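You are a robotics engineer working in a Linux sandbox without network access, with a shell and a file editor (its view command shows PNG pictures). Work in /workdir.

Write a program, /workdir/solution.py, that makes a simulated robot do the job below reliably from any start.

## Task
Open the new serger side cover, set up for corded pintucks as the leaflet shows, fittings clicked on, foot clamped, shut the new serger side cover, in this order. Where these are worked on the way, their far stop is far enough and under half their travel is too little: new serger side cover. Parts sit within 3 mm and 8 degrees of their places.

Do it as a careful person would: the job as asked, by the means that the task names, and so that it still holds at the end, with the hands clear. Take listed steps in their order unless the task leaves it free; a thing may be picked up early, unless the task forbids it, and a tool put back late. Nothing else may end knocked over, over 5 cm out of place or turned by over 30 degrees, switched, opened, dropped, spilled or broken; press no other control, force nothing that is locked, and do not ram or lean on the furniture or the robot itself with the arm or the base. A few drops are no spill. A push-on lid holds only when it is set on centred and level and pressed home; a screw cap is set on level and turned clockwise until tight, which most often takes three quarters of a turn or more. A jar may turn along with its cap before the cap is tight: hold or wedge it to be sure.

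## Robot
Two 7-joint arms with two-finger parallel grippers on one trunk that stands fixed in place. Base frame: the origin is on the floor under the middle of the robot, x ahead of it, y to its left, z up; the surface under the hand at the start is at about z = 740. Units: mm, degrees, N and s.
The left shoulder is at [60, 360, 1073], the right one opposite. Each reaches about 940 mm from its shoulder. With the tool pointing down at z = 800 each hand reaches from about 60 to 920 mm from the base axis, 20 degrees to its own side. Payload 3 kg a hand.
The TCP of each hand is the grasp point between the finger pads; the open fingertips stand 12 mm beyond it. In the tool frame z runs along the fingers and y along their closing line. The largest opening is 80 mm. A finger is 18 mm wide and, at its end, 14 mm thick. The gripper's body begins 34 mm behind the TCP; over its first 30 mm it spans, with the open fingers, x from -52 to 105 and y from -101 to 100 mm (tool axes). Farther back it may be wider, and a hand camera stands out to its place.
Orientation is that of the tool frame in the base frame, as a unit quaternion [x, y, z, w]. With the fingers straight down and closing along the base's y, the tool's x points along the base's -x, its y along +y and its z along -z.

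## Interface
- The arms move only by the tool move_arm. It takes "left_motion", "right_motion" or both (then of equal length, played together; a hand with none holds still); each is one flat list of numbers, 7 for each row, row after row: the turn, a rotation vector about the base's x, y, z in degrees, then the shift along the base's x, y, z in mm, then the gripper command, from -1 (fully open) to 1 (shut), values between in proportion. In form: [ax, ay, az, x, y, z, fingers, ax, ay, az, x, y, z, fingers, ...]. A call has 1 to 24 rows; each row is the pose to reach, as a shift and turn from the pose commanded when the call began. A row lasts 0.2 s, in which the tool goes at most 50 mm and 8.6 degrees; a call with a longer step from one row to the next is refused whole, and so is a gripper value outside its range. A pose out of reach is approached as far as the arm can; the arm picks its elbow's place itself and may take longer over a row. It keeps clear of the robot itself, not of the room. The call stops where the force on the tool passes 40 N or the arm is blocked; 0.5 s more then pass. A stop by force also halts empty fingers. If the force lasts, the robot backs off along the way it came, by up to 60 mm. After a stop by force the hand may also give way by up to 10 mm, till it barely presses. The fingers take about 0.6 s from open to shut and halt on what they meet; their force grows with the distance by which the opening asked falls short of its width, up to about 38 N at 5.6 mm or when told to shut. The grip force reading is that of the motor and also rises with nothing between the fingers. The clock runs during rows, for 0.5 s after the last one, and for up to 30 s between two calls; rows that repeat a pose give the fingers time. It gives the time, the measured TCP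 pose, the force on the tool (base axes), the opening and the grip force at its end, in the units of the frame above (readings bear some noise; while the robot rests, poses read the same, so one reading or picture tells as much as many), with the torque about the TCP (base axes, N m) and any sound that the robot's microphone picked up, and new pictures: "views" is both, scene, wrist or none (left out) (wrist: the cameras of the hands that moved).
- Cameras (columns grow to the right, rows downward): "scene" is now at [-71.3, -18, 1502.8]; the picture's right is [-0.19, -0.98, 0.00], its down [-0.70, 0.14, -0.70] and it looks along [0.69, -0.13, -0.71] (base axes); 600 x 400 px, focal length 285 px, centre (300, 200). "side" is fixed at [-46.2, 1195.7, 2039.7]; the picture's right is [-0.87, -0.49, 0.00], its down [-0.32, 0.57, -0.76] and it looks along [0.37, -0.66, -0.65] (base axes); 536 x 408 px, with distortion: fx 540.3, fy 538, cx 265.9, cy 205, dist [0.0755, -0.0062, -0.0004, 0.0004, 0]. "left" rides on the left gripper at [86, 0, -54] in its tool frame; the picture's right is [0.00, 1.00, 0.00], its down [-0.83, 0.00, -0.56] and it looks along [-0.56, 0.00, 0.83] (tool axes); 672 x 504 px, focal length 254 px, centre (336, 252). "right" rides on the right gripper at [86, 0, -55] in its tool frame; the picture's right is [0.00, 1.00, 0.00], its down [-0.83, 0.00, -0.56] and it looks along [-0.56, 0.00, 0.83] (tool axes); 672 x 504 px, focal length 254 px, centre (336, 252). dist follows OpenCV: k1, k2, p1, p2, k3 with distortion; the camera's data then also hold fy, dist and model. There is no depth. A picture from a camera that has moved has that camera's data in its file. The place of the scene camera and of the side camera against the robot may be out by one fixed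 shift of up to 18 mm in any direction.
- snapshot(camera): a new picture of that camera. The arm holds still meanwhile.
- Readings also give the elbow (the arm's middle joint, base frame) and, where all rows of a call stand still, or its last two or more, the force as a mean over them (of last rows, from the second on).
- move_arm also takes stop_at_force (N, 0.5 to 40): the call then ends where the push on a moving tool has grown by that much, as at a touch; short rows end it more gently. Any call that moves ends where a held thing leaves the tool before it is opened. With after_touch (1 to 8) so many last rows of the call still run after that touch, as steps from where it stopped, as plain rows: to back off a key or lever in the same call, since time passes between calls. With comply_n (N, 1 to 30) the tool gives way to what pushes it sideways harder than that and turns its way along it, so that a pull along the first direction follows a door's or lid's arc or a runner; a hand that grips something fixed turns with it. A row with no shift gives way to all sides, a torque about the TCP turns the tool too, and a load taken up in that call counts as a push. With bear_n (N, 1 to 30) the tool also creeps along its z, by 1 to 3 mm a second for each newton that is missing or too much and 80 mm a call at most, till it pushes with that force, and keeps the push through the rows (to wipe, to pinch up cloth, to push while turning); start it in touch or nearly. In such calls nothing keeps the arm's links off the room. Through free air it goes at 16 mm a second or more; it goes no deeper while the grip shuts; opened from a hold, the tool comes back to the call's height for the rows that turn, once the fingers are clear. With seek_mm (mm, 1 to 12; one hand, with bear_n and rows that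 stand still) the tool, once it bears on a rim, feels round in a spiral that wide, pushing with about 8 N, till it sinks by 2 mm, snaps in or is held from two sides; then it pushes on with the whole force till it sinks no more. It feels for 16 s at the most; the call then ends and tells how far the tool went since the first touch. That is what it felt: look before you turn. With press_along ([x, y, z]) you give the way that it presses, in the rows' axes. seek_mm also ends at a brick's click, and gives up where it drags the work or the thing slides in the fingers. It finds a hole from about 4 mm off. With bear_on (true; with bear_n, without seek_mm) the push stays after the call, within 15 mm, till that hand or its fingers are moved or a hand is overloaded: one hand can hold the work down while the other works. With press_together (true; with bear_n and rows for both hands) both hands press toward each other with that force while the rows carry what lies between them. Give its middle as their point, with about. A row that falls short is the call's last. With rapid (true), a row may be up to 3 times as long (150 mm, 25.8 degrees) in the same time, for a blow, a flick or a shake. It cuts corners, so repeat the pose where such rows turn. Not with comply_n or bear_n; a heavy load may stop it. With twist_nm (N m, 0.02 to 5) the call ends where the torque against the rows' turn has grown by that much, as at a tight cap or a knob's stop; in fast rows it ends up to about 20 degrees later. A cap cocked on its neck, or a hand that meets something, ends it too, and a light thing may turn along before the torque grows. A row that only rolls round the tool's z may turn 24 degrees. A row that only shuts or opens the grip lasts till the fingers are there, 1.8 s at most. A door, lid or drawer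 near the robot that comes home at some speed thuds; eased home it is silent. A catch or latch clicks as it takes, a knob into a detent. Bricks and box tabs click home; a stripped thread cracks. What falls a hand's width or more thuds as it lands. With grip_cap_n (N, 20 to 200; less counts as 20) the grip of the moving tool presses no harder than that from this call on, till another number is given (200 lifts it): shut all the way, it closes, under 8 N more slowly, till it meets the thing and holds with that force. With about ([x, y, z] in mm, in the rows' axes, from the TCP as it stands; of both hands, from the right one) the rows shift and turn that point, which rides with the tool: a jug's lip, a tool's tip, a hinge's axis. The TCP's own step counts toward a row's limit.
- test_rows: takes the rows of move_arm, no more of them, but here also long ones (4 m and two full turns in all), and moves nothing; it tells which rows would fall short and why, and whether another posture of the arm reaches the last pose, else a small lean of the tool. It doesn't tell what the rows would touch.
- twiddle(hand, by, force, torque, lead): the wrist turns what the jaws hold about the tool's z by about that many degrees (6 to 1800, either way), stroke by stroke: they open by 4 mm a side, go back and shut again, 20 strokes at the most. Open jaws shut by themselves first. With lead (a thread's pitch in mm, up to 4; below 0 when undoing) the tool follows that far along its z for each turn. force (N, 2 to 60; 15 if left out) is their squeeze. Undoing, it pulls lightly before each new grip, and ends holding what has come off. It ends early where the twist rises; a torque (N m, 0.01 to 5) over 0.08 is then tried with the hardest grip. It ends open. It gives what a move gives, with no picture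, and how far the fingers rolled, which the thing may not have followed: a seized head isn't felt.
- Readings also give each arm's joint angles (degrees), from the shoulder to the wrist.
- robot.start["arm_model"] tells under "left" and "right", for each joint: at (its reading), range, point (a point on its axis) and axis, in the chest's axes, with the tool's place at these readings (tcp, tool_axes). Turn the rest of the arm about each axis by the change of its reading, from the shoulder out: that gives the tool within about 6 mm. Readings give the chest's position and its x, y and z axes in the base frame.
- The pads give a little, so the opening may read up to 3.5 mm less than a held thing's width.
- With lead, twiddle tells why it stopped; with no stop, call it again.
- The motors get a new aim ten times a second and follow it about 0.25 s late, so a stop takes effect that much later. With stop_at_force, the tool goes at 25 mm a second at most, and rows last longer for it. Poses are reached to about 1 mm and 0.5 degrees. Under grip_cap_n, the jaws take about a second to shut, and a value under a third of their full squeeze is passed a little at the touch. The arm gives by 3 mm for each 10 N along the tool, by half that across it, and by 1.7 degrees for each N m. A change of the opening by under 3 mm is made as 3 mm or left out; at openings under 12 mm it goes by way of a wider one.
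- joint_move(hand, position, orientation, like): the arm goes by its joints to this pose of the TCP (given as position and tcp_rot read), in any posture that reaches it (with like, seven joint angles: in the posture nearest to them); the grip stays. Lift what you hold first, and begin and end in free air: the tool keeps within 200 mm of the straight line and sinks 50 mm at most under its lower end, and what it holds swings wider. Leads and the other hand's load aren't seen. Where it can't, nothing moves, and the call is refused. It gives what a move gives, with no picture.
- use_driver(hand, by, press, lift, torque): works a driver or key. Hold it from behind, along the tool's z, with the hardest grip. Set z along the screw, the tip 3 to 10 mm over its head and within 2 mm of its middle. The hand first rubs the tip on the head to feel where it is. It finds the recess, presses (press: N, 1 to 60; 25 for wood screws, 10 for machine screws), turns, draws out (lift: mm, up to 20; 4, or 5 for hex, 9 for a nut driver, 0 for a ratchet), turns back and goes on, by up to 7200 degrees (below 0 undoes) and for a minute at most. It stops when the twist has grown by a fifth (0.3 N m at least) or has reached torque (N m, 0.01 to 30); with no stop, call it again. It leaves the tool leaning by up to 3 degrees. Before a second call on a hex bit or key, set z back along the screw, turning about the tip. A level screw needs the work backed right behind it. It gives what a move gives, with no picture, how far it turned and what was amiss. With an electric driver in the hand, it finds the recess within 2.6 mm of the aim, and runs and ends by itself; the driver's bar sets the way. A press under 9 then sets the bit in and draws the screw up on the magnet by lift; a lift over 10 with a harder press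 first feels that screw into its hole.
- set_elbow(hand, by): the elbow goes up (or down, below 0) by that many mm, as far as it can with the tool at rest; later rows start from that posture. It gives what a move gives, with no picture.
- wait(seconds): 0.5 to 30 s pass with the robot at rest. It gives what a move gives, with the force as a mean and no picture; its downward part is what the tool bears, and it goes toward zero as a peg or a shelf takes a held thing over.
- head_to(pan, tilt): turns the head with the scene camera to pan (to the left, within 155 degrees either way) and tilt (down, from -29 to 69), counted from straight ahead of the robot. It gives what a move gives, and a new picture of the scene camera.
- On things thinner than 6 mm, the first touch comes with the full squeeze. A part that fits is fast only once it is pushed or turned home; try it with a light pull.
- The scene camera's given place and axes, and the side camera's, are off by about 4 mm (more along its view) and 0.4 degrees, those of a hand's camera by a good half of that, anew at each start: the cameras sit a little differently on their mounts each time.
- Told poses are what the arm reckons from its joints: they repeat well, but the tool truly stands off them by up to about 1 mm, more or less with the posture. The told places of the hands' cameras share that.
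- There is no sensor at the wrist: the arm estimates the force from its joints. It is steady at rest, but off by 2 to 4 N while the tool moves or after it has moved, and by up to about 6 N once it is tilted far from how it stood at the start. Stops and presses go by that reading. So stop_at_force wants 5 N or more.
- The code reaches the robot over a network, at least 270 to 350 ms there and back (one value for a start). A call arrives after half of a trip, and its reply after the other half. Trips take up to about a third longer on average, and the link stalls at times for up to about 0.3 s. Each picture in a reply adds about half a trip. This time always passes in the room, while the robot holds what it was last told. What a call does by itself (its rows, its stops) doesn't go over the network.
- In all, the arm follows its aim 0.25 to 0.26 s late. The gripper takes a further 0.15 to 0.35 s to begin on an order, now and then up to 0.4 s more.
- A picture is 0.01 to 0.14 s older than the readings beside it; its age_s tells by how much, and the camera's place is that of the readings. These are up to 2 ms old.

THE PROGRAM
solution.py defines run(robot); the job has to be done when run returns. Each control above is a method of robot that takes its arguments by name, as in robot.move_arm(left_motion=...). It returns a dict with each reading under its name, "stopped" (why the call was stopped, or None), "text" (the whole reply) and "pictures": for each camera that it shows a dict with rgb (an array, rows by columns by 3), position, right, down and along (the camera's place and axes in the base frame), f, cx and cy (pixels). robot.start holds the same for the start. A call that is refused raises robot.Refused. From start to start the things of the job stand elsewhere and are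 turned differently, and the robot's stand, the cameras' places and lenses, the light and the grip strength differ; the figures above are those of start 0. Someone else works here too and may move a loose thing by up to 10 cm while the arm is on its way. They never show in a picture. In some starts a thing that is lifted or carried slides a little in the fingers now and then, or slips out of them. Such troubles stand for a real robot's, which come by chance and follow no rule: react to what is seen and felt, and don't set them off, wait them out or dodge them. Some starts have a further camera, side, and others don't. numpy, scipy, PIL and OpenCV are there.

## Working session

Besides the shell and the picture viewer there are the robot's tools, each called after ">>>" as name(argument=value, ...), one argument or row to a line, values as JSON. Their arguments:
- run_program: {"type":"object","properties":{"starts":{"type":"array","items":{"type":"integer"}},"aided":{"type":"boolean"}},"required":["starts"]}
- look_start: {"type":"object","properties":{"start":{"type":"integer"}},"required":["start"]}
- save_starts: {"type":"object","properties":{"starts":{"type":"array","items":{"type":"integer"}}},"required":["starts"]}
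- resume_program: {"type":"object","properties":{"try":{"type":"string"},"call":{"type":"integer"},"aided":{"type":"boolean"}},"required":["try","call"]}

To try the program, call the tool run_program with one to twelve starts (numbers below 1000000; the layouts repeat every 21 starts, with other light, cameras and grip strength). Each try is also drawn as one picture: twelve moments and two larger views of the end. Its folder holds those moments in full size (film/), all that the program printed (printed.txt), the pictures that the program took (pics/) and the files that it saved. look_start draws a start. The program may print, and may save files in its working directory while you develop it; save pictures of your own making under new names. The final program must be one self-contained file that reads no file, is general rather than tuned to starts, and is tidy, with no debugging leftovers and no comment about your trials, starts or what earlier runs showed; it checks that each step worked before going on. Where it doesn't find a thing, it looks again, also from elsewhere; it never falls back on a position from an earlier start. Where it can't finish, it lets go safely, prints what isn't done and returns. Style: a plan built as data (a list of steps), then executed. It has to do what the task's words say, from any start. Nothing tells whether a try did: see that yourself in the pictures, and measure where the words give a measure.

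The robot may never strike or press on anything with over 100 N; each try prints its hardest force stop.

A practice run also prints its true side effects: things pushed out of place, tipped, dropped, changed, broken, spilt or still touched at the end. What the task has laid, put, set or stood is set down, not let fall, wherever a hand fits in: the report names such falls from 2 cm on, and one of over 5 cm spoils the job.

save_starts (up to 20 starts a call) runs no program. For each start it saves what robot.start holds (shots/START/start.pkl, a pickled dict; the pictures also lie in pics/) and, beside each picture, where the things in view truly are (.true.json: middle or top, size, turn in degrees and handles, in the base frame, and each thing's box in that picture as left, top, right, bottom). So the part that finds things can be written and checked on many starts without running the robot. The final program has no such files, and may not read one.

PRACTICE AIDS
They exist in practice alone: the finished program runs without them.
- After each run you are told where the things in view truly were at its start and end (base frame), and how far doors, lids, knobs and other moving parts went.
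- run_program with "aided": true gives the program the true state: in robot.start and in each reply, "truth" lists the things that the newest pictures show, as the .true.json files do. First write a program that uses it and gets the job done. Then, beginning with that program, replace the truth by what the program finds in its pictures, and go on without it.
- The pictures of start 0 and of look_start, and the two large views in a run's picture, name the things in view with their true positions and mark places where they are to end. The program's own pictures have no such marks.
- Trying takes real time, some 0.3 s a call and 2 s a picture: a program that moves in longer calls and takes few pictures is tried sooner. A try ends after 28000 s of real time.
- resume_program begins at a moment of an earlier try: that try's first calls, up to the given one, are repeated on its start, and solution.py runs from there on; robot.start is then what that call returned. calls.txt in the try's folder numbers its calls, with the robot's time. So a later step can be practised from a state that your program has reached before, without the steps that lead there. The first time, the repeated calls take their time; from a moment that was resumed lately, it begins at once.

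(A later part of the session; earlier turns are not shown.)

```bash
cd /workdir; cat src/a_math.py src/b_body.py src/c_scene.py src/d_hand.py
```

```text
"""Sets a serger up for corded pintucks with two arms.

Lengths are in mm, angles in degrees, forces in N. Places on the serger are given in its own
frame (u to its back, v to its left, z up from the floor), whose origin is on the side cover's hinge.
"""
import collections
import contextlib
import copy
import functools
import itertools
import math

import cv2
import numpy as np
from scipy import ndimage
from scipy.optimize import least_squares
from scipy.spatial import cKDTree
from scipy.spatial.transform import Rotation

X, Y, Z = np.eye(3)
TABLE = 740.0


class Trouble(Exception):
    """A step did not do what it should."""


# ---------------------------------------------------------------- geometry

def vec(*values):
    return np.array(values, float)


def unit(v):
    v = np.asarray(v, float)
    return v / np.linalg.norm(v, axis=-1, keepdims=True)


def turn(axis, degrees):
    """The rotation matrix about a unit axis."""
    a = math.radians(degrees)
    k = np.array([[0, -axis[2], axis[1]], [axis[2], 0, -axis[0]], [-axis[1], axis[0], 0]])
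    return np.eye(3) + math.sin(a) * k + (1 - math.cos(a)) * k @ k


def rotation_vector(matrix):
    """Axis times angle, in degrees."""
    return np.degrees(cv2.Rodrigues(np.ascontiguousarray(matrix))[0].ravel())


def from_vector(degrees):
    return cv2.Rodrigues(np.radians(np.asarray(degrees, float)))[0]


def heading(v):
    return math.degrees(math.atan2(v[1], v[0]))


def wrapped(degrees):
    return (degrees + 180.0) % 360.0 - 180.0


def corners(low, high):
    return np.array(list(itertools.product(*zip(low, high))), float)


def rings(*profile, count=28):
    """The corners of a round piece, from (radius, height) pairs."""
    around = np.arange(count) * 2 * math.pi / count
    return np.array([(r * math.cos(a), r * math.sin(a), z) for r, z in profile for a in around])


def grid(low, high, spacing):
    x, y = np.meshgrid(*[np.arange(a, b + spacing / 2, spacing) for a, b in zip(low[:2], high[:2])], indexing="ij")
    return np.stack([x, y, 0 * x], -1)


class Pose:
    """A place and an orientation; also the frame that they span."""

    def __init__(self, p, R=np.eye(3)):
        self.p, self.R = np.array(p, float), np.array(R, float)

    def __matmul__(self, other):
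        return Pose(self.at(other.p), self.R @ other.R)

    def at(self, points):
        return np.asarray(points, float) @ self.R.T + self.p

    def local(self, points):
        return (np.asarray(points, float) - self.p) @ self.R

    def inverse(self):
        return Pose(-self.p @ self.R, self.R.T)

    def shifted(self, by):
        return Pose(self.p + by, self.R)

    def backed(self, by):
        return self.shifted(-by * self.R[:, 2])

    @property
    def yaw(self):
        return heading(self.R[:, 0])


def level(x, y, z, yaw=0.0):
    return Pose((x, y, z), turn(Z, yaw))


def pointing(azimuth, tilt):
    """Tool axes with a level closing line, the fingers tilted from straight down toward the azimuth.

    The camera is under the fingers when the tilt is positive, and over them when it is negative.
    """
    return turn(Z, azimuth) @ turn(Y, 180.0 - tilt)


def placed(R, point, tip):
    """The tool pose that brings a spot of the tool to a point."""
    return Pose(point - R @ vec(*tip), R)


def between(a, b, step=45.0, swing=8.0):
    """Poses along the straight way from a to b, without a."""
    w = rotation_vector(b.R @ a.R.T)
    n = max(1, math.ceil(np.linalg.norm(b.p - a.p) / step), math.ceil(np.linalg.norm(w) / swing))
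    return [Pose(a.p + (b.p - a.p) * k / n, from_vector(w * k / n) @ a.R) for k in range(1, n + 1)]


def sweep(way, step=20.0, swing=6.0):
    """The same along a way from pose to pose, with its start."""
    return [way[0], *(pose for a, b in zip(way, way[1:]) for pose in between(a, b, step, swing))]


# ---------------------------------------------------------------- the robot's body

def ball_box(low, high, radius, spacing):
    """Balls (x, y, z, radius) that line a box from inside."""
    axes = [np.linspace(a + radius, b - radius, math.ceil((b - a - 2 * radius) / spacing) + 1)
            for a, b in zip(low, high)]
    grid = np.stack(np.meshgrid(*axes, indexing="ij"), -1).reshape(-1, 3)
    outer = ((grid == grid.min(0)) | (grid == grid.max(0))).any(1)
    return np.c_[grid[outer], np.full(outer.sum(), radius)]


def ball_line(a, b, radius, count):
    centres = np.linspace(a, b, count, axis=-2)
    return np.concatenate([centres, np.broadcast_to(radius, centres.shape[:-1])[..., None]], -1)


PALM = np.vstack([
    ball_box((-20, -102, -102), (20, 101, -34), 9, 13),
    ball_line((0, 0, -70), (0, 0, -100), (24, 30, 33), 3),
    ball_box((-53, -17, -82), (-28, 17, -43), 5, 9),
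    ball_line((28, 0, -95), (84, 0, -70), 7, 7),
    ball_box((74, -14, -83), (111, 14, -47), 8, 11),
    ball_line((0, 0, -148), (0, 0, -240), 46, 5),
    [(34 * math.cos(a), 34 * math.sin(a), -118, 11) for a in np.arange(16) * math.pi / 8],
    ball_line((0, 45, -128), (0, 70, -128), 24, 2),
    ball_line((0, -45, -114), (0, -92, -114), 10, 4)])
FINGER = np.vstack([
    ball_box((-9, 0, -6), (9, 14, 12), 2.5, 6.5),
    ball_line((-5, 14, -10), (-5, 21, -28), 5.5, 3),
    ball_line((5, 14, -10), (5, 21, -28), 5.5, 3)])
PAD_MIDDLE, PAD_TIP = (0, 0, 3), (9, 0, 12)
HAND_CAMERA = Pose((86, 0, -54), np.array([[0, 1, 0], [-0.827, 0, -0.5622], [-0.5622, 0, 0.827]]).T)


def hand_balls(gap):
    finger = FINGER + (0, gap / 2, 0, 0)
    return np.vstack([PALM, finger, finger * (1, -1, 1, 1)])


def carried(balls, pose):
    return np.c_[pose.at(balls[:, :3]), balls[:, 3]]


def swept(balls, shifts):
    """Sets of balls at each of the shifts; the shifts are counted by the last axis but two."""
    return balls[..., None, :, :] + np.pad(shifts, [(0, 0)] * (np.ndim(shifts) - 1) + [(0, 1)])[..., None, :]


def shifts_along(way):
    """Shifts at short steps from none through those of the way."""
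    return np.vstack([np.linspace(a, b, int(np.linalg.norm(b - a) / 15) + 2) for a, b in zip([0 * Z, *way], way)])


class Chain:
    """Kinematics of one arm. Postures are rows of seven joint angles, and come in stacks."""

    STRAIN = vec(0.3, 0.2, 1.5, 0.0, 0.2, 0.0, 0.05)
    SEEDS = np.random.default_rng(0).uniform((-40, 0, -70, 80, -160, 0, -205), (100, 60, 70, 150, 160, 90, 115), (120, 7))

    def __init__(self, model, chest):
        self.zero = np.array(model["at"], float)
        self.low, self.high = np.array(model["range"], float).T
        self.points = chest.at(model["point"])
        self.axes = unit(np.array(model["axis"], float) @ chest.R.T)
        self.crosses = np.cross(np.eye(3), self.axes[:, None])
        axes = Rotation.from_matrix(np.array(model["tool_axes"], float).T).as_matrix()
        self.tool = chest @ Pose(model["tcp"], axes)
        self.handed = -np.sign(model["point"][0][1])

    def forward(self, postures):
        """The tool's places and axes, and a point on each joint's axis with that axis."""
        angles = np.radians(postures - self.zero)[..., None, None]
        turns = np.eye(3) + np.sin(angles) * self.crosses + (1 - np.cos(angles)) * (self.crosses @ self.crosses)
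        R, t = np.eye(3), np.zeros(3)
        points, axes = np.empty((2, *np.shape(postures), 3))
        for i in range(7):
            points[..., i, :], axes[..., i, :] = R @ self.points[i] + t, R @ self.axes[i]
            R = R @ turns[..., i, :, :]
            t = points[..., i, :] - R @ self.points[i]
        return R @ self.tool.p + t, R @ self.tool.R, points, axes

    def poses(self, postures):
        return [Pose(p, R) for p, R in zip(*self.forward(postures)[:2])]

    def solve(self, pose, postures, rounds=8):
        """The postures nearest to the given ones that reach a pose, and which of them do."""
        low, high = np.minimum(self.low + 3, postures), np.maximum(self.high - 3, postures)
        for _ in range(rounds):
            p, R, points, axes = self.forward(postures)
            twist = Rotation.from_matrix(pose.R @ R.swapaxes(1, 2)).as_rotvec()
            error = np.c_[(pose.p - p) / 400, twist][..., None]
            there = np.abs(error).max((1, 2)) < 0.002
            if there.all():
                break
            slopes = np.concatenate([np.cross(axes, p[:, None] - points) / 400, axes], -1)
            for _ in range(2):
                step = np.degrees(slopes @ np.linalg.solve(slopes.swapaxes(1, 2) @ slopes + 4e-4 * np.eye(6), error))[..., 0]
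                slopes[((postures <= low) & (step < 0)) | ((postures >= high) & (step > 0))] = 0
            postures = np.clip(postures + step / np.maximum(np.abs(step).max(1, keepdims=True) / 25, 1), low, high)
        return postures, there

    def follow(self, poses, postures):
        """The rows of postures in which the arm goes through the poses, from those postures that it can."""
        rows = np.reshape(postures, (-1, 1, 7))
        for pose in poses:
            if len(rows):
                postures, there = self.solve(pose, rows[:, -1])
                smooth = np.abs(postures - rows[:, -1]).max(1) < 20
                rows = np.concatenate([rows, postures[:, None]], 1)[there & smooth]
        return rows[:, 1:]

    def reaching(self, pose):
        """Postures of all kinds that reach a pose."""
        postures, there = self.solve(pose, self.SEEDS, 22)
        return postures[there & (np.abs(postures[:, 2]) < 110)]

    def strain(self, postures):
        """How unnatural postures are; it rises steeply near the joints' limits."""
        shares = (2 * postures - self.low - self.high) / (self.high - self.low)
        return (self.STRAIN * shares ** 2 + 0.7 * shares ** 16).sum(-1)

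    def spare(self, pose):
        """How much farther the arm could stretch."""
        to_shoulder = self.points[0] - pose.backed(207).p
        along = to_shoulder @ pose.R[:, 2]
        return 712 - math.hypot(along, math.sqrt(to_shoulder @ to_shoulder - along ** 2) - 88)

    def balls(self, postures):
        """Balls that hold the elbow, the forearm and the wrist. The forearm is cranked inward."""
        _, _, points, axes = self.forward(postures)
        elbow, wrist, inward = points[..., 3, :], points[..., 5, :], axes[..., 5, :] * self.handed
        back = axes[..., 4, :] * np.sign(np.sum(axes[..., 4, :] * (elbow - wrist), -1, keepdims=True))
        lines = [(wrist, wrist + 78 * inward, 54, 3),
                 (wrist + 80 * inward + 50 * back, wrist + 50 * inward + 190 * back, 48, 4),
                 (wrist + 230 * back, wrist + 330 * back, 62, 3),
                 (elbow - 50 * axes[..., 3, :], elbow + 50 * axes[..., 3, :], 66, 2)]
        return np.concatenate([ball_line(*line) for line in lines], -2)

# ---------------------------------------------------------------- things in the way

def joined(a, b):
    """The signed distance to a corner, from the signed distances to its two faces."""
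    return np.hypot(np.maximum(a, 0), np.maximum(b, 0)) + np.minimum(np.maximum(a, b), 0)


class Solid:
    """Something that fills part of the box of the given half sizes round its frame's origin."""

    def __init__(self, frame, half):
        self.frame, self.half = frame, vec(*half)
        reach = np.abs(frame.R) @ self.half
        self.low, self.high = frame.p - reach, frame.p + reach

    def moved(self, pose):
        other = copy.copy(self)
        Solid.__init__(other, pose @ self.frame, self.half)
        return other

    def corners(self):
        return self.frame.at(corners(-self.half, self.half))


class Block(Solid):
    """A box between two corners, its edges along y rounded."""

    def __init__(self, low, high, rounding=0.0):
        super().__init__(Pose((vec(*low) + high) / 2), (vec(*high) - low) / 2)
        self.rounding = rounding

    def distance(self, points):
        d = np.abs(self.frame.local(points)) - self.half
        return joined(joined(d[..., 0] + self.rounding, d[..., 2] + self.rounding) - self.rounding, d[..., 1])

    def balls(self):
        return carried(ball_box(-self.half, self.half, min(*self.half, 4), 10), self.frame)


class Post(Solid):
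    """A cylinder or cone on its foot."""

    def __init__(self, foot, height, radius, top_radius=None):
        self.radii = radius, top_radius or radius
        super().__init__(Pose(vec(*foot) + height / 2 * Z), (max(self.radii), max(self.radii), height / 2))

    def radius(self, z):
        return np.interp(z, (-self.half[2], self.half[2]), self.radii)

    def distance(self, points):
        x, y, z = np.moveaxis(self.frame.local(points), -1, 0)
        return joined(np.hypot(x, y) - self.radius(z), np.abs(z) - self.half[2])

    def balls(self):
        size = min(*self.half, 3)
        heights = np.linspace(size - self.half[2], self.half[2] - size, math.ceil((self.half[2] - size) / 6) + 1)
        points = rings(*[(self.radius(z) - size, z) for z in heights], count=1 if self.half[0] <= size else 14)
        return np.c_[self.frame.at(points), np.full(len(points), size)]


class Relief:
    """Things of no known shape, given as heights over a grid on the table."""

    def __init__(self, cells, heights):
        self.spacing = cells[1, 0, 0] - cells[0, 0, 0]
        self.low, self.high = cells[0, 0] + TABLE * Z, cells[-1, -1] + max(heights.max(), TABLE) * Z
        levels = np.arange(TABLE, self.high[2] + 80, self.spacing)
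        self.field = ndimage.distance_transform_edt(levels > heights[..., None], self.spacing) - self.spacing / 2

    def distance(self, points):
        return ndimage.map_coordinates(self.field, (points - self.low).T / self.spacing, order=1, mode="nearest")


class Balls:
    """A body made of balls."""

    def __init__(self, balls):
        self.balls = balls
        self.low, self.high = (balls[:, :3] - balls[:, 3:]).min(0), (balls[:, :3] + balls[:, 3:]).max(0)

    def distance(self, points):
        return (np.linalg.norm(points[:, None] - self.balls[:, :3], axis=-1) - self.balls[:, 3]).min(1)


def clearance(solids, balls, enough=40.0):
    """The least distance from balls (one set, or a stack of sets) to the solids."""
    balls = np.asarray(balls)
    flat = balls.reshape(-1, 4)
    least = np.full(len(flat), enough)
    low, high = flat[:, :3] - flat[:, 3:] - enough, flat[:, :3] + flat[:, 3:] + enough
    lowest, highest = low.min(0), high.max(0)
    for solid in solids:
        if (solid.low < highest).all() and (solid.high > lowest).all():
            near = np.flatnonzero(((low < solid.high) & (high > solid.low)).all(1))
            least[near] = np.minimum(least[near], solid.distance(flat[near, :3]) - flat[near, 3])
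    return least.reshape(balls.shape[:-1]).min(-1)

# ---------------------------------------------------------------- moving

OPEN, FREE = 80.0, 16.0
NO_LOAD = np.empty((0, 4))
HOMES = {"left": (400, 380, 1250), "right": (400, -450, 1250)}
HEAD = Block((-250, -130, 0), (20, 100, 1650))
DETOURS = [vec(pan, lean, 0, fold, 0, 0, 0) for lean, fold in ((-25, 10), (-30, -10), (-45, 5), (-15, 20))
           for pan in (0, -20, 20)]
Step = collections.namedtuple("Step", "pose posture free")


def wanted_room(at_end, shifts):
    """The clearance to keep on a way, at shifts from one of its ends."""
    return np.minimum(22.0, at_end - 2 + 0.12 * np.linalg.norm(shifts, axis=-1))


class Hand:
    """One arm with its gripper and its camera."""

    def __init__(self, rig, side):
        start = rig.robot.start
        self.rig, self.side = rig, side
        chest = Pose(start["chest position"], np.array(start["chest axes"], float).T)
        self.chain = Chain(start["arm_model"][side], chest)
        self.middle = 55.0 * self.chain.handed
        self.opening, self.load = OPEN, NO_LOAD
        self.correction = Pose((0, 0, 0))
        self.read(start)
        self.aim = self.pose
        self.home = Pose(HOMES[side], pointing(0, 0))
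        self.rest = min(self.chain.reaching(self.home), key=self.chain.strain)

    def read(self, reply):
        def reading(name):
            return np.array(reply[f"{self.side}_{name}"], float)
        self.pose = Pose(reading("position"), Rotation.from_quat(reading("tcp_rot")).as_matrix())
        self.joints, self.force = reading("joint angles"), reading("contact_force")
        self.gap = float(reading("finger_gap"))

    def balls(self):
        """The hand and what it holds, in the tool's frame."""
        return np.vstack([hand_balls(max(self.gap, self.opening)), self.load])

    def bulk(self):
        """The whole arm as something for the other one to keep away from."""
        hand = np.vstack([ball_line((0, -70, -55), (0, 70, -55), 62, 3), [(0, 0, -15, 55), (80, 0, -65, 48)],
                          ball_line((0, 0, -130), (0, 0, -230), 75, 3)])
        return Balls(np.vstack([carried(np.vstack([hand, self.load]), self.pose), self.chain.balls(self.joints) + (0, 0, 0, 20)]))

    def hand_room(self, solids, poses):
        own = self.balls()
        return clearance(solids, [carried(own, pose) for pose in poses])

    def links_room(self, solids, postures):
        return clearance([*solids, HEAD], self.chain.balls(postures)) - 4

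    def postures_for(self, solids, way, postures=None):
        """Postures in which the arm can begin a way, the best first: (merit, clearance on the way, posture)."""
        rows = self.chain.follow(sweep(way), self.chain.reaching(way[0]) if postures is None else postures)
        if not len(rows):
            return []
        rooms = self.links_room(solids, rows).min(1)
        merits = np.minimum(rooms, 12) / 16 + np.minimum(rooms, 30) / 150 - self.chain.strain(rows).max(1)
        return [(merits[k], rooms[k], rows[k, 0]) for k in np.argsort(-merits) if rooms[k] > 1]

    def arm_room(self, solids, way):
        """The clearance of the arm along a way, in its best posture."""
        return next((room for _, room, _ in self.postures_for(solids, way)), -1.0)

    def play(self, poses, **options):
        """Goes through the poses, a row each. False if the arm was stopped on the way."""
        command = float(np.clip(1 - self.opening / 40, -1, 1))
        views = options.pop("views", None)
        for first in range(0, len(poses), 24):
            part = poses[first:first + 24]
            rows = [float(x) for pose in part
                    for x in (*rotation_vector(pose.R @ self.aim.R.T), *(pose.p - self.aim.p), command)]
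            if views and first + 24 >= len(poses):
                options["views"] = views
            self.rig.call("move_arm", **{f"{self.side}_motion": rows}, **options)
            if self.rig.halt:
                return False
            self.aim = part[-1]
        return True

    def go(self, *way, step=25.0, pause=True, **options):
        """Goes straight from pose to pose, pausing for a row at each or only at the last."""
        legs = [between(a, b, step) + [b] * (pause or b is way[-1]) for a, b in zip((self.aim, *way), way)]
        return self.play(sum(legs, []), **options)

    def must_go(self, *way, **options):
        if not self.go(*way, **options):
            raise Trouble(f"the {self.side} hand was stopped: {self.rig.halt}")

    def go_exactly(self, goal, **options):
        """Goes to a pose in free air, and then takes out what it has missed by."""
        self.must_go(goal, **options)
        self.aim = self.pose
        if np.linalg.norm(self.pose.p - goal.p) > 0.3:
            self.must_go(goal)
            self.aim = self.pose

    def touch(self, goal, step=4.0, force=6.0):
        """Goes toward the goal till it meets something. Returns how far short of the goal that is."""
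        short = np.inf
        for _ in range(3):
            stopped = not self.go(goal, step=step, stop_at_force=force)
            before, short = short, np.linalg.norm(goal.p - self.pose.p)
            if not stopped or short < 5 or before - short < 1:
                break
        return short

    def press(self, limit=36.0):
        """Pushes down a little at a time, till something snaps home. False if nothing does."""
        start, heard = self.aim, len(self.rig.sounds)
        for _ in range(10):
            if not self.go(self.aim.shifted(-2.5 * Z), step=1.3) or self.force[2] > limit or self.rig.heard(heard):
                break
        self.go(Pose(self.pose.p, start.R))
        return self.rig.heard(heard)

    def grip(self, opening):
        self.opening = opening
        self.play([self.aim] * 2)

    def look(self):
        self.play([self.aim], views="wrist")
        return View(self, self.rig.reply["pictures"][self.side])

    def steps_along(self, solids, poses, posture, least):
        """Steps through a row of poses, as far as the arm gets with at least these clearances."""
        steps = []
        for pose, room, need in zip(poses, self.hand_room(solids, poses), np.broadcast_to(least, len(poses))):
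            rows = self.chain.follow([pose], posture)
            if room < need or not len(rows) or len(steps) > 2 and self.links_room(solids, rows[0, 0]) < 1:
                break
            posture = rows[0, 0]
            steps.append(Step(pose, posture, room > FREE))
        return steps

    def exits(self, solids, pose, posture):
        """Rows of steps from a pose up into free air, straight or first aside; the roomiest first."""
        own = carried(self.balls(), pose)
        here = clearance(solids, own)

        def merit(aside):
            shifts = shifts_along([aside, aside + 180 * Z])
            lack = (wanted_room(here, shifts) - clearance(solids, swept(own, shifts))).max()
            return -max(lack, 0) - 0.02 * np.linalg.norm(aside)
        for aside in sorted([0 * Z, *rings((30, 10), (70, 20), (130, 30), count=8)], key=merit, reverse=True)[:8]:
            turning = pose.shifted(aside)
            poses = sweep([pose, turning, turning.shifted(max(1330 - turning.p[2], 0) * Z)])
            least = np.minimum(wanted_room(here, np.array([other.p for other in poses]) - pose.p), 5)
            steps = self.steps_along(solids, poses, posture, least)
            if any(step.free for step in steps):
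                yield steps

    def swing(self, solids, start, end):
        """The steps by which the joints go evenly from one posture to another, if that is well clear of everything."""
        postures = np.linspace(start, end, int(np.abs(end - start).max() / 2) + 2)
        links, poses = self.links_room(solids, postures), self.chain.poses(postures)
        if links.min() < min(FREE, links[0] - 1, links[-1] - 1) or any(
                some and self.hand_room(solids, some).min() < FREE for some in (poses[1:-1:5], poses[1:-1])):
            return []
        return [Step(pose, posture, True) for pose, posture in zip(poses[1:], postures[1:])]

    def across(self, solids, out, back):
        """The lowest route that leaves by one exit and comes in by another, or None."""
        def last_under(steps, height):
            free = [k for k, step in enumerate(steps) if step.free]
            return max([k for k in free if steps[k].pose.p[2] < height] or free[:1])
        for a, b in sorted({(last_under(out, height), last_under(back, height)) for height in range(860, 1400, 50)}):
            middle = self.swing(solids, out[a].posture, back[b].posture)
            if middle:
                return out[:a + 1] + middle[:-1] + back[b::-1]
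        return None

    def homeward(self, solids, exits):
        """A route by one of the exits to the posture of rest, or None."""
        ways = [steps[:k + 1] for steps in exits for k in [k for k, step in enumerate(steps) if step.free][::-3][::-1]]
        for detour, way in itertools.product([np.zeros(7), *DETOURS], ways):
            stop = np.clip(way[-1].posture + detour, self.chain.low + 8, self.chain.high - 8)
            first = self.swing(solids, way[-1].posture, stop)
            second = first and self.swing(solids, stop, self.rest)
            if second:
                return way + first + second
        return None

    def plan(self, solids, goal, then=()):
        """The steps of a route to the goal, in a posture in which the poses after it can be reached; or None."""
        ends = self.hand_room(solids, [self.aim, goal])
        choices = self.postures_for(solids, [goal, *then]) if ends[1] > 2 else []
        if not choices:
            return None
        poses = sweep([self.aim, goal])
        places = np.array([pose.p for pose in poses])
        wanted = np.minimum(wanted_room(ends[0], places - self.aim.p), wanted_room(ends[1], places - goal.p))
        straight = self.steps_along(solids, poses, self.joints, wanted - 1)
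        onward = len(straight) == len(poses) and self.postures_for(solids, [goal, *then], straight[-1].posture)
        if onward and onward[0][0] > choices[0][0] - 0.15:
            return straight
        tried, outs = [], list(itertools.islice(self.exits(solids, self.aim, self.joints), 3))
        way_home = functools.cache(lambda: self.homeward(solids, outs))
        for _, _, posture in choices:
            if len(tried) < 3 and all(np.abs(posture - other).max() > 30 for other in tried):
                tried.append(posture)
                backs = list(itertools.islice(self.exits(solids, goal, posture), 3))
                route = next(filter(None, (self.across(solids, *pair) for pair in zip(outs, backs))), None)
                way_in = not route and way_home() and self.homeward(solids, backs)
                if route or way_in:
                    return route or way_home() + way_in[::-1]
        return straight if onward else None

    def hop(self, step):
        """Goes to a step by its joints. False if the robot knows no such way."""
        try:
            self.rig.call("joint_move", hand=self.side, position=step.pose.p.tolist(), like=step.posture.tolist(),
                          orientation=Rotation.from_matrix(step.pose.R).as_quat().tolist())
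        except Trouble:
            return False
        if self.rig.halt:
            raise Trouble(f"the {self.side} hand was stopped: {self.rig.halt}")
        self.aim = step.pose
        return True

    def take_route(self, solids, route):
        """Goes by its joints where it is in free air, so that the elbow is under control; elsewhere by slow rows."""
        for free, stretch in itertools.groupby(route[1:], key=lambda step: step.free):
            steps = list(stretch)
            if not free:
                self.must_go(*(step.pose for step in steps), step=12, pause=False)
            while free and steps:
                near = np.cumprod([np.abs(step.posture - self.joints).max() < 60 for step in steps]).sum()
                clear = (k for k in range(near - 1, -1, -2) if self.swing(solids, self.joints, steps[k].posture))
                k = next((k for k in itertools.islice(clear, 0, 9, 3) if self.hop(steps[k])), None)
                if k is None:
                    k = min(3, len(steps) - 1)
                    self.must_go(*(step.pose for step in steps[:k + 1]), step=12, pause=False)
                steps = steps[k + 1:]
        self.aim = self.pose


class Rig:
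    """The robot: it keeps both hands' readings, and what was last heard, up to date."""

    def __init__(self, robot):
        self.robot, self.reply, self.sounds, self.halt = robot, robot.start, [], None
        self.left, self.right = Hand(self, "left"), Hand(self, "right")

    def call(self, control, **arguments):
        try:
            self.reply = getattr(self.robot, control)(**arguments)
        except self.robot.Refused as refusal:
            raise Trouble(f"{control} was refused: {refusal}") from None
        lines = self.reply["text"].splitlines()
        self.sounds += [line for line in lines if line.startswith("heard")]
        self.halt = self.reply["stopped"] or next((line for line in lines if "out of reach" in line), None)
        for hand in (self.left, self.right):
            if f"{hand.side}_position" in self.reply:
                hand.read(self.reply)
            if self.halt:
                hand.aim = hand.pose
        return self.reply

    def heard(self, since):
        """Whether something has clicked or snapped since that many sounds were heard."""
        return any("click" in sound or "snap" in sound for sound in self.sounds[since:])
```

```bash
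cd /workdir; cat src/e_eye.py src/f_fit.py src/f_mount.py src/g_parts.py
```

```text
# ---------------------------------------------------------------- seeing

COLOURS = {"red": (0.70, 0.25, 0.26), "orange": (0.52, 0.25, 0.09), "yellow": (0.56, 0.45, 0.11),
           "blue": (0.15, 0.30, 0.43), "purple": (0.17, 0.08, 0.25), "wood": (0.80, 0.63, 0.47)}
DARKEST = {"grey": 0.54, "black": 0.25}


class View:
    """A picture from a hand's camera."""

    def __init__(self, hand, picture):
        axes = np.array([picture[name] for name in ("right", "down", "along")], float).T
        self.hand, self.told = hand, Pose(hand.pose.at(HAND_CAMERA.p), Rotation.from_matrix(axes).as_matrix())
        self.pose, self.tool, self.gap = self.told @ hand.correction, hand.pose, hand.gap
        self.focal, self.centre = picture["f"], vec(picture["cx"], picture["cy"]) - 0.5
        self.raw = np.asarray(picture["rgb"], np.uint8)
        self.clear = self.uncovered(hand.gap)
        shown = self.raw[self.clear][::7].astype(np.float32)
        sums = shown.sum(1)
        self.white = np.median(shown[sums >= np.percentile(sums, 75)], axis=0)
        self.masks = {}

    def uncovered(self, gap):
        """Where the hand's own fingers and body don't hide the room."""
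        mask = np.ones(self.raw.shape[:2], np.uint8)
        pieces = [corners((-20, -40, -40), (21, 40, -33))]
        for side in (1, -1):
            pad = corners((-10, -1, -7), (10, 15, 13))
            shank = np.vstack([corners((-11, 4, -7), (11, 15, -5)), corners((-12, 10, -36), (12, 29, -30))])
            pieces += [(piece + (0, gap / 2, 0)) * (1, side, 1) for piece in (pad, shank)]
        for piece in pieces:
            local = HAND_CAMERA.local(piece)
            pixels = local[:, :2] / local[:, 2:] * self.focal + self.centre
            cv2.fillConvexPoly(mask, cv2.convexHull(pixels.round().astype(np.int32)), 0)
        mask[int(self.centre[1] + 0.8 * self.focal):] = 0
        return cv2.erode(mask, np.ones((5, 5), np.uint8), borderValue=0) > 0

    def project(self, points):
        """The pixels of points; those behind the camera fall far outside the picture."""
        local = self.pose.local(points)
        depth = local[..., 2:]
        return np.where(depth > 10, local[..., :2] / np.maximum(depth, 10) * self.focal + self.centre, -1e4)

    def rays(self, pixels):
        flat = (np.asarray(pixels, float) - self.centre) / self.focal
        return unit(np.concatenate([flat, np.ones_like(flat[..., :1])], -1) @ self.pose.R.T)

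    def at_height(self, pixels, z):
        rays = self.rays(pixels)
        return self.pose.p + rays * (z - self.pose.p[2]) / np.minimum(rays[..., 2:], -1e-3)

    def shows(self, pixels, mask=None):
        """Whether the pixels lie in the uncovered part of the picture, or in a mask."""
        rows, columns = self.clear.shape
        column, row = np.moveaxis(np.clip(pixels + 0.5, 0, (columns - 1, rows - 1)).astype(int), -1, 0)
        return (self.clear if mask is None else mask)[row, column]

    def tinted(self, colour, points):
        """Whether the picture has a colour where these points would be."""
        if colour not in self.masks:
            self.masks[colour] = looks(self.raw / self.white, colour) & self.clear
        return self.shows(self.project(points), self.masks[colour])

    def colours(self, pixels):
        """The colours at rows of pixels, as shares of white."""
        return cv2.remap(self.raw, np.float32(pixels), None, cv2.INTER_LINEAR) / self.white


def strength(rgb, colour):
    """How much of a colour there is: about 1 on it and 0 beside it, in proportion where they mix."""
    if colour in DARKEST:
        return rgb.mean(-1) * -1.6
    chroma = vec(*COLOURS[colour]) - np.mean(COLOURS[colour])
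    return rgb @ (chroma / (chroma @ chroma))


def looks(rgb, colour, leeway=1.0):
    """Which of the colours could be this one, in any light or shade."""
    hsv = cv2.cvtColor(np.float32(rgb).reshape(1, -1, 3), cv2.COLOR_RGB2HSV).reshape(rgb.shape)
    hue, saturation, value = np.moveaxis(hsv, -1, 0)
    if colour in DARKEST:
        return (value < DARKEST[colour] * leeway) & (saturation * value < 0.08 * leeway)
    own_hue, own_saturation, _ = cv2.cvtColor(np.float32([[COLOURS[colour]]]), cv2.COLOR_RGB2HSV)[0, 0]
    spread = 12 if own_hue < 60 or colour == "red" else 30
    return ((np.abs(wrapped(hue - own_hue)) < spread * leeway) & (saturation * value > 0.05 / leeway) &
            (saturation > 0.5 * own_saturation / leeway ** 2) & (saturation < 1.55 * own_saturation * leeway))


# ---------------------------------------------------------------- fitting shapes to pictures

def depth_in(polygon, pixels):
    """How far inside a convex outline the pixels lie."""
    along = unit(np.roll(polygon, -1, 0) - polygon)
    return ((pixels[:, None] - polygon) * (along[:, ::-1] * (-1, 1))).sum(-1).min(1)


class Shape:
    """How a thing looks: convex pieces (colour, corners), the upper ones last, and straight edges.

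    The colour "any" stands for an outline of either contrast; a piece without a colour only hides others.
    """

    def __init__(self, pieces=(), edges=()):
        self.pieces = [(colour, np.array(points, float)) for colour, points in pieces]
        self.edges = np.array(edges, float).reshape(-1, 2, 3)
        self.tints = {colour: np.vstack([points for own, points in self.pieces if own == colour])
                      for colour, _ in self.pieces if colour not in (None, "any")}
        self.middle = np.vstack([*self.tints.values()] or [Z]).mean(0) * (1, 1, 0)

    def outline(self, view, pose):
        """For each piece: its colour, points on the outline, and the way out in the picture."""
        hulls = []
        for colour, points in self.pieces:
            pixels = view.project(pose.at(points))
            if pixels.min() < -5e3:
                return
            order = cv2.convexHull(np.float32(pixels), returnPoints=False)[:, 0]
            edge_on = np.ptp(points[:, 2]) == 0 and unit(pose.local(view.pose.p) - points[0])[2] < 0.2
            if len(order) > 2 and not edge_on:
                hulls.append((colour, points[order], pixels[order]))
        for k, (colour, points, _) in enumerate(hulls):
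            if colour:
                spots, normals = self.along(view, pose, points, np.roll(points, -1, 0))
                pixels, free = view.project(pose.at(spots)), np.ones(len(spots), bool)
                for j, (other, _, polygon) in enumerate(hulls):
                    if j > k or j < k and other == colour:
                        free &= depth_in(polygon, pixels + normals) < -0.3
                yield colour, spots[free], normals[free]
        if len(self.edges):
            yield ("any", *self.along(view, pose, self.edges[:, 0], self.edges[:, 1]))

    @staticmethod
    def along(view, pose, a, b):
        """Evenly spaced points on the lines from a to b, with the lines' normals in the picture."""
        runs = view.project(pose.at(b)) - view.project(pose.at(a))
        lengths = np.linalg.norm(runs, axis=1)
        lengths[lengths > 2000] = 0
        ends = np.cumsum(lengths)
        count = int(np.clip(ends[-1] / 2, 12, 240)) if ends[-1] > 6 else 0
        at = (np.arange(count) + 0.5) / max(count, 1) * ends[-1]
        line = np.searchsorted(ends, at)
        share = 1 - (ends[line] - at) / lengths[line]
        return a[line] + (b - a)[line] * share[:, None], unit(runs[line])[:, ::-1] * (1, -1)


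def edges_near(view, colour, pixels, normals, reach):
    """How far along each normal the edge of a colour lies, and whether there is a clear one."""
    steps = np.arange(-reach - 2, reach + 2.1, 0.5)
    rgb = view.colours(pixels[:, None] + normals[:, None] * steps[:, None])
    if colour == "any":
        amount = rgb.mean(-1)
        drop = np.abs(amount[:, :-4] - amount[:, 4:]) / (amount.mean(1, keepdims=True) + 0.03)
    else:
        amount = strength(rgb, colour)
        drop = amount[:, :-4] - amount[:, 4:]
    steps, each = steps[2:-2], np.arange(len(pixels))
    peaks = np.where(drop >= ndimage.maximum_filter1d(drop, 3, axis=1), drop, 0)
    best = 2 + np.argmax((np.minimum(peaks, 0.3 + 0.3 * peaks) * (1 - 0.4 * (steps / reach) ** 2))[:, 2:-2], 1)
    window = np.stack([drop[each, best + k] for k in range(-2, 3)], 1)
    weights = np.maximum(window - 0.6 * window[:, 2:3], 1e-6)
    clear = peaks[each, best] > 0.09
    if colour != "any":
        clear &= looks(rgb[each, best - 1], colour, 1.5)
    return steps[best] + weights @ np.arange(-1, 1.1, 0.5) / weights.sum(1), clear


def fit(views, shape, pose, leeway, axes=np.eye(3), reaches=(6, 3, 2, 1.5)):
    """Moves a shape onto its outline in the views.

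    The leeway says how far it may shift along, and turn about, each of the axes. Returns the pose
    and, for each view that should show it, the share of the outline that was found.
    """
    leeway, start, x = vec(*leeway), pose, np.zeros(6)

    def moved(by):
        return Pose(start.p + axes @ (by * leeway)[:3], from_vector(axes @ (by * leeway)[3:]) @ start.R)
    for reach in reaches:
        pose, nudged = moved(x), [moved(x + 1e-3 * e) for e in np.eye(6)]
        slopes, offsets, shares = [np.empty((0, 6))], [np.empty(0)], []
        for view in views:
            found = shown = whole = 0
            for colour, spots, normals in shape.outline(view, pose):
                pixels = view.project(pose.at(spots))
                seen = view.shows(pixels + 2 * normals) & view.shows(pixels - 2 * normals)
                whole += len(seen)
                if seen.any():
                    spots, normals, pixels = spots[seen], normals[seen], pixels[seen]
                    zoom = max(1.0, 0.55 * view.focal / view.pose.local(pose.at(spots))[:, 2].mean())
                    offset, clear = edges_near(view, colour, pixels, normals, reach * zoom)
                    slope = np.stack([((view.project(p.at(spots)) - pixels) * normals).sum(1) for p in nudged], 1)
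                    slopes.append(slope[clear] * 1e3)
                    offsets.append(offset[clear])
                    found, shown = found + (clear & (np.abs(offset) < 1.2 * zoom)).sum(), shown + len(clear)
            if shown > 0.3 * whole:
                shares.append(found / shown)
        slope, offset, step = np.vstack(slopes), np.concatenate(offsets), np.zeros(6)
        for scale in (reach, reach / 2, reach / 4, reach / 4):
            weighted = slope.T / (1 + ((offset - slope @ step) / scale) ** 2)
            step = np.linalg.solve(weighted @ slope + np.eye(6), weighted @ offset - x)
        x = x + step
    return moved(x), shares


def support(shares):
    """One figure for how well a fit held: other things may hide the shape in half of the views."""
    return float(np.mean(sorted(shares)[len(shares) // 2:])) if shares else 0.0


def best_fit(views, shape, starts, leeway, **options):
    """The best of the fits from several starts: (support, pose)."""
    pose, shares = max((fit(views, shape, start, leeway, **options) for start in starts),
                       key=lambda pair: sum(pair[1]) / (len(pair[1]) + 0.2))
    return support(shares), pose


def likely(views, shape, attitude, places, count):
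    """Those of the places where the views best show a shape's colours, and others round them."""
    scores, size = np.zeros(len(places)), 22.0
    for colour, points in shape.tints.items():
        points = attitude.at(points) - attitude.at(shape.middle) * (1, 1, 0)
        middle, radius = points.mean(0), np.ptp(points[:, :2], axis=0).max() / 2
        inner = middle + 0.6 * (points[::len(points) // 6 + 1] - middle)
        outer = rings((1.2 * radius + 4, points[:, 2].min()), count=6) + middle * (1, 1, 0)
        total, weights = np.zeros(len(places)), np.full(len(places), 0.25 * len(views))
        for view in views:
            seen = np.flatnonzero(view.shows(view.project(places + middle)))
            inside, outside = (view.tinted(colour, places[seen, None] + probes).mean(1) for probes in (inner, outer))
            total[seen] += inside - outside
            weights[seen] += 1
        scores, size = scores + total / weights / len(shape.tints), max(size, radius)
    best = []
    while len(best) < count and scores.max(initial=0) > 0.04:
        near = np.linalg.norm(places - places[np.argmax(scores)], axis=1) < size
        best.append(np.average(places, axis=0, weights=near * np.maximum(scores - 0.6 * scores.max(), 0)))
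        scores[near] = 0
    return best


def in_sight(view, point, solids, margin=0.0):
    """Whether a point is in the picture, with none of the solids before it."""
    sight = np.linspace(view.pose.p, point, 40)[:-1]
    return view.shows(view.project(point)) and clearance(solids, np.c_[sight, 0 * sight[:, 0]]) > margin


def search(views, shape, attitudes, places, leeway, solids, count=6):
    """The best fits of a shape, in any of its attitudes, over the places: (support, pose), the best first."""
    found = []
    for place in likely(views, shape, attitudes[0], places, count):
        near = sorted((view for view in views if in_sight(view, place + attitudes[0].p + 15 * Z, solids)),
                      key=lambda view: np.linalg.norm(view.pose.p - place))[:6]
        close = any(np.linalg.norm(view.pose.p - place - attitudes[0].p) < 250 for view in near)
        poses = [level(0, 0, 0, yaw) @ pose for pose in attitudes for yaw in ((-10, 0, 10) if close and leeway[5] else (0,))]
        poses = [pose.shifted(place - pose.at(shape.middle) * (1, 1, 0)) for pose in poses]
        score, pose = best_fit(near, shape, poses, leeway, reaches=(8, 5, 3, 2, 1.5))
        if all(np.linalg.norm(pose.p - other.p) > 12 for _, other in found):
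            found.append((score, pose))
    return sorted(found, key=lambda pair: -pair[0])


# ---------------------------------------------------------------- how the cameras sit on the hands

PAD_EDGES = np.array([[(9, 1, 8.8), (9, 8, 8.8)], [(9, 9.35, 7), (9, 9.35, -4)],
                      [(7, 9.35, -5.15), (-7, 9.35, -5.15)], [(-9, 1, -5.85), (-9, 8, -5.85)]])


def matches(views):
    """Pixels that show the same spots, for each pair of views that share enough of them."""
    sift, matcher = cv2.SIFT_create(1500, contrastThreshold=0.015, enable_precise_upscale=True), cv2.BFMatcher()
    features, found = [], []
    for view in views:
        spots, codes = sift.detectAndCompute(cv2.cvtColor(view.raw, cv2.COLOR_RGB2GRAY), np.uint8(view.clear))
        if len(spots) > 8:
            features.append((view, np.array([spot.pt for spot in spots]), codes))
    for (a, spots_a, codes_a), (b, spots_b, codes_b) in itertools.combinations(features, 2):
        pairs = np.array([(best.queryIdx, best.trainIdx) for best, second in matcher.knnMatch(codes_a, codes_b, k=2)
                          if best.distance < 0.75 * second.distance], int).reshape(-1, 2)
        here, there = spots_a[pairs[:, 0]], spots_b[pairs[:, 1]]
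        near = np.abs(passing(a, here, b, there)) < 4
        if near.sum() >= 6 and np.linalg.norm(a.pose.p - b.pose.p) > 25:
            found.append((a, here[near], b, there[near]))
    return found


def passing(a, here, b, there):
    """By how many pixels the rays of two views miss each other."""
    base, rays_a, rays_b = b.pose.p - a.pose.p, a.rays(here), b.rays(there)
    spread = np.sum(np.cross(base, rays_a) ** 2 + np.cross(base, rays_b) ** 2, 1)
    return a.focal * np.cross(rays_a, rays_b) @ base / np.sqrt(spread + 1e-9)


def shift_by_fingers(hand, views):
    """Where the camera sits, going by the edges of the open fingers' pads in its views."""
    own = [view for view in views if view.hand is hand]
    still = copy.copy(own[0])
    still.raw, still.clear = np.uint8(np.median([view.raw for view in own], axis=0)), np.ones_like(still.clear)
    still.pose = HAND_CAMERA @ hand.correction
    pad = PAD_EDGES + (0, still.gap / 2, 0)
    seen, shares = fit([still], Shape(edges=np.vstack([pad, pad * (1, -1, 1)])), Pose((0, 0, 0)), (5, 5, 5, 0, 0, 0),
                       reaches=(8, 4, 2, 2))
    return hand.correction.p - seen.p @ HAND_CAMERA.R if support(shares) > 0.6 else None


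def calibrate(hands, views):
    """Finds how each camera sits on its hand. Returns the matches that it went by."""
    found, shifts = matches(views), [None] * len(hands)

    def misses(x):
        for hand, shift, six in zip(hands, shifts, x.reshape(-1, 6)):
            hand.correction = Pose(six[:3] if shift is None else shift, from_vector(six[3:] / 10))
        for view in views:
            view.pose = view.told @ view.hand.correction
        return np.concatenate([x * 0.1] + [passing(*match) for match in found])
    x = np.zeros(6 * len(hands))
    for _ in range(2):
        x = least_squares(misses, x, loss="cauchy", f_scale=0.3).x
        misses(x)
        shifts = [shift_by_fingers(hand, views) for hand in hands]
    misses(x)
    return found


# ---------------------------------------------------------------- the serger and its parts

BED, DECK, PIN_TOP, MAST_TOP = 855.0, 949.0, 1010.0, 1144.0
PINS = [(153.0, -186.7), (153.0, -258.8), (147.7, -335.0), (54.7, -339.8)]
MAST = (98.0, -278.8)
HINGE, COVER_TRAVEL = vec(0, 0, 758), 55.0
LEVER_PIVOT, LEVER_TRAVEL = vec(0.3, 36, 912), 50.0
SERGER_BODY = {
    "bed": Block((-130, -184, TABLE), (126, -58, BED)),
    "pillar": Block((-38, -308, TABLE), (173, -183, DECK)),
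    "door handle": Block((-46, -300, 866), (-36, -284, 902)),
    "head": Block((-34, -308, 920), (75, 31, 1016), 38),
    "thread guides": Block((70, -308, 940), (83, -120, 998)),
    "face": Block((-34, -58, 903), (74, 31, 975), 6),
    "take-up": Block((-42, -56, 908), (-30, -24, 1005), 3),
    "needle housing": Block((-39, -80, 922), (-15, -59, 950)),
    "needle": Block((-38, -80, 880), (25, -60, 925)),
    "slider": Block((-42, -126, 950), (-30, -102, 968)),
    "selector": Block((-44, -262, 955), (-30, -240, 975)),
    "dial": Block((-30, -329, 940), (14, -305, 984), 21),
    "feed lever": Block((-33, -331, 802), (1, -305, 815)),
    "handwheel": Block((50, -332, 786), (118, -305, 854), 33),
    "deck": Block((21, -364, 893), (191, -149, DECK)),
    "lever": Block((-30, 28, 886), (8, 44, 921)),
    "mast": Post((*MAST, DECK), MAST_TOP - DECK, 6.5),
    **{f"pin {k}": Post((*pin, DECK), PIN_TOP - DECK, 6.5, 3) for k, pin in enumerate(PINS)}}
COVER_BODY = {
    "cover wall": Block((-125, -8, -6), (126, 2, 96)),
    "cover top": Block((-129, -58, 88), (126, 2, 96)),
    "cover front": Block((-122, -58, 0), (-80, 0, 96)),
    "cover back": Block((116, -58, 0), (126, 0, 96)),
    "cover handle": Block((-51, 0, 79), (-9, 9, 87))}
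BED_EDGES = [[(*a, BED), (*b, BED)] for a, b in [
    ((-129.9, -62), (-129.9, -170)), ((-115, -183.8), (-40, -183.8)), ((-35.1, -92), (-35.1, -178)),
    ((-80, -87), (-40, -87)), ((-82.7, -60), (-82.7, -85))]]
COVER_EDGES = [[(-129.9, -15, 97), (-129.9, -52, 97)], [(-115, 1.3, 97), (-45, 1.3, 97)]]
DECK_EDGES = [[(*a, DECK), (*b, DECK)] for a, b in [
    ((190.8, -165), (190.8, -345)), ((40, -364.3), (175, -364.3)), ((100, -148.7), (175, -148.7))]]
LABEL = ("red", corners((-31.2, -92, 948.5), (-31.2, -61, 972)))
MAST_SHAPE = Shape([("any", rings((5, DECK), (5, 1108))), ("any", rings((6.5, 1108), (6.5, MAST_TOP)))])
UPRIGHTS = [("any", rings((6.3, DECK), (3, PIN_TOP)) + (*pin, 0)) for pin in PINS] + [
    (colour, points + (*MAST, 0)) for colour, points in MAST_SHAPE.pieces]
PLATE = Shape([("black", corners((-52, -84.1, BED), (-29, -81, BED)))], [[(*a, BED), (*b, BED)] for a, b in [
    ((-82.5, -60), (-82.5, -80)), ((-80, -87.1), (-38, -87.1)), ((-34.5, -92), (-34.5, -130)),
    ((-0.9, -90), (-0.9, -104)), ((-130, -62), (-130, -130))]])
SERGER = Shape([LABEL, *UPRIGHTS], BED_EDGES + DECK_EDGES + list(np.add(COVER_EDGES, HINGE)))


class Kind:
    """A sort of part: how it looks, the room that it takes, and where it is gripped.

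    Its origin is in the middle of its underside. The pads reach down to `low` over that and close to `gap`.
    """

    def __init__(self, pieces, body, low=0.0, gap=0.0, rests=(TABLE, BED), is_round=True, leeway=None):
        self.shape, self.body, self.rests, self.is_round = Shape(pieces), body, rests, is_round
        self.low, self.gap, self.opening = low, gap, max(gap + 12, 26)
        self.balls = np.vstack([solid.balls() for solid in body])
        self.leeway = leeway or (10, 10, 0, 0, 0, 0 if is_round else 15)

    def attitudes(self, height):
        return [level(0, 0, height, yaw) for yaw in range(0, 1 if self.is_round else 360, 30)]

    def grasp(self, base, azimuth, tilt):
        """The tool's pose with the middle of its pads over the base."""
        height = self.low + 9 * (math.cos(math.radians(tilt)) + abs(math.sin(math.radians(tilt))))
        return placed(pointing(azimuth, tilt), base + height * Z, PAD_MIDDLE)


def cone_kind(colour):
    return Kind([(colour, rings((27.7, 8), (18, 100), (16.5, 104))), (None, rings((12, 103), (12, 113))),
                 ("any", rings((5.8, 113.5)))],
                [Post((0, 0, 0), 103, 27.5, 17), Post((0, 0, 103), 9, 12)], 82, 38)


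HOLDER = Kind([("grey", rings((24.7, 0), (24.7, 4))), ("grey", rings((16, 4), (12.7, 44))), ("black", rings((7.2, 44.4)))],
              [Post((0, 0, 0), 4, 25), Post((0, 0, 4), 40, 16, 12.5)], 30, 25.5)
REEL = Kind([("purple", rings((19, 3), (19, 33))), ("any", rings((21, 33), (21, 36))), ("black", rings((7, 36)))],
            [Post((0, 0, 0), 36, 21)], 26, 41)
CAP = Kind([("red", rings((17, 0), (17, 3))), ("red", rings((10, 3), (10, 12)))],
           [Post((0, 0, 0), 3, 17), Post((0, 0, 3), 9, 10)], 4.2, 19)
FOOT = Kind([("any", np.vstack([corners((-9.3, -8, 0), (9.3, 16, 2.4)), corners((-9.3, -20.8, 5), (9.3, -20.8, 6.6))])),
             ("orange", corners((-8.5, 14.2, 4.9), (8.5, 20.1, 4.9)))],
            [Block((-9.3, -21, 0), (9.3, 21, 8))], 0, 18, (760.0, TABLE, BED), False)
GUIDE = Kind([("orange", np.vstack([corners((-5, -5.7, 2), (15, 5.7, 2)), corners((-1, -5.7, 5.4), (8.5, 5.7, 5.4))])),
              ("orange", corners((-15, -6, 0), (15, 6, 2))),
              ("orange", rings((4.9, -4.3), (4.9, 4.3))[:, (0, 2, 1)] + (4, 0, 10.3))],
             [Block((-15, -6, 0), (15, 6, 3)), Block((-1, -5, 3), (9, 5, 15))], 2.8, 9, (756.0, TABLE, BED), False)
BAR = Kind([("any", rings((3, 56), (3, 170))), ("any", corners((-88, -7, 170), (170, 7, 177)))],
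           [Post((0, 0, 0), 169, 3), Block((-89, -8, 168), (171, 21, 179))], 85, 5.3,
           is_round=False, leeway=(0.7, 0.7, 0, 1, 1, 3))
STEM = Shape([("any", rings((3, 0), (3, 80)))])
STAND = Kind([("wood", corners((-45, -35, 10), (45, 35, 10))), ("any", corners((-50, -40, 0), (50, 40, 10))),
              (None, rings((12, 10), (12, 65)))],
             [Block((-50, -40, 0), (50, 40, 10)), Post((0, 0, 10), 55, 12)], is_round=False)


class Part:
    """A part, where it was last seen, and whether it is still to be fitted."""

    def __init__(self, name, kind):
        self.name, self.kind, self.pose, self.loose = name, kind, None, True

    def solids(self):
        return [solid.moved(self.pose) for solid in self.kind.body]
```

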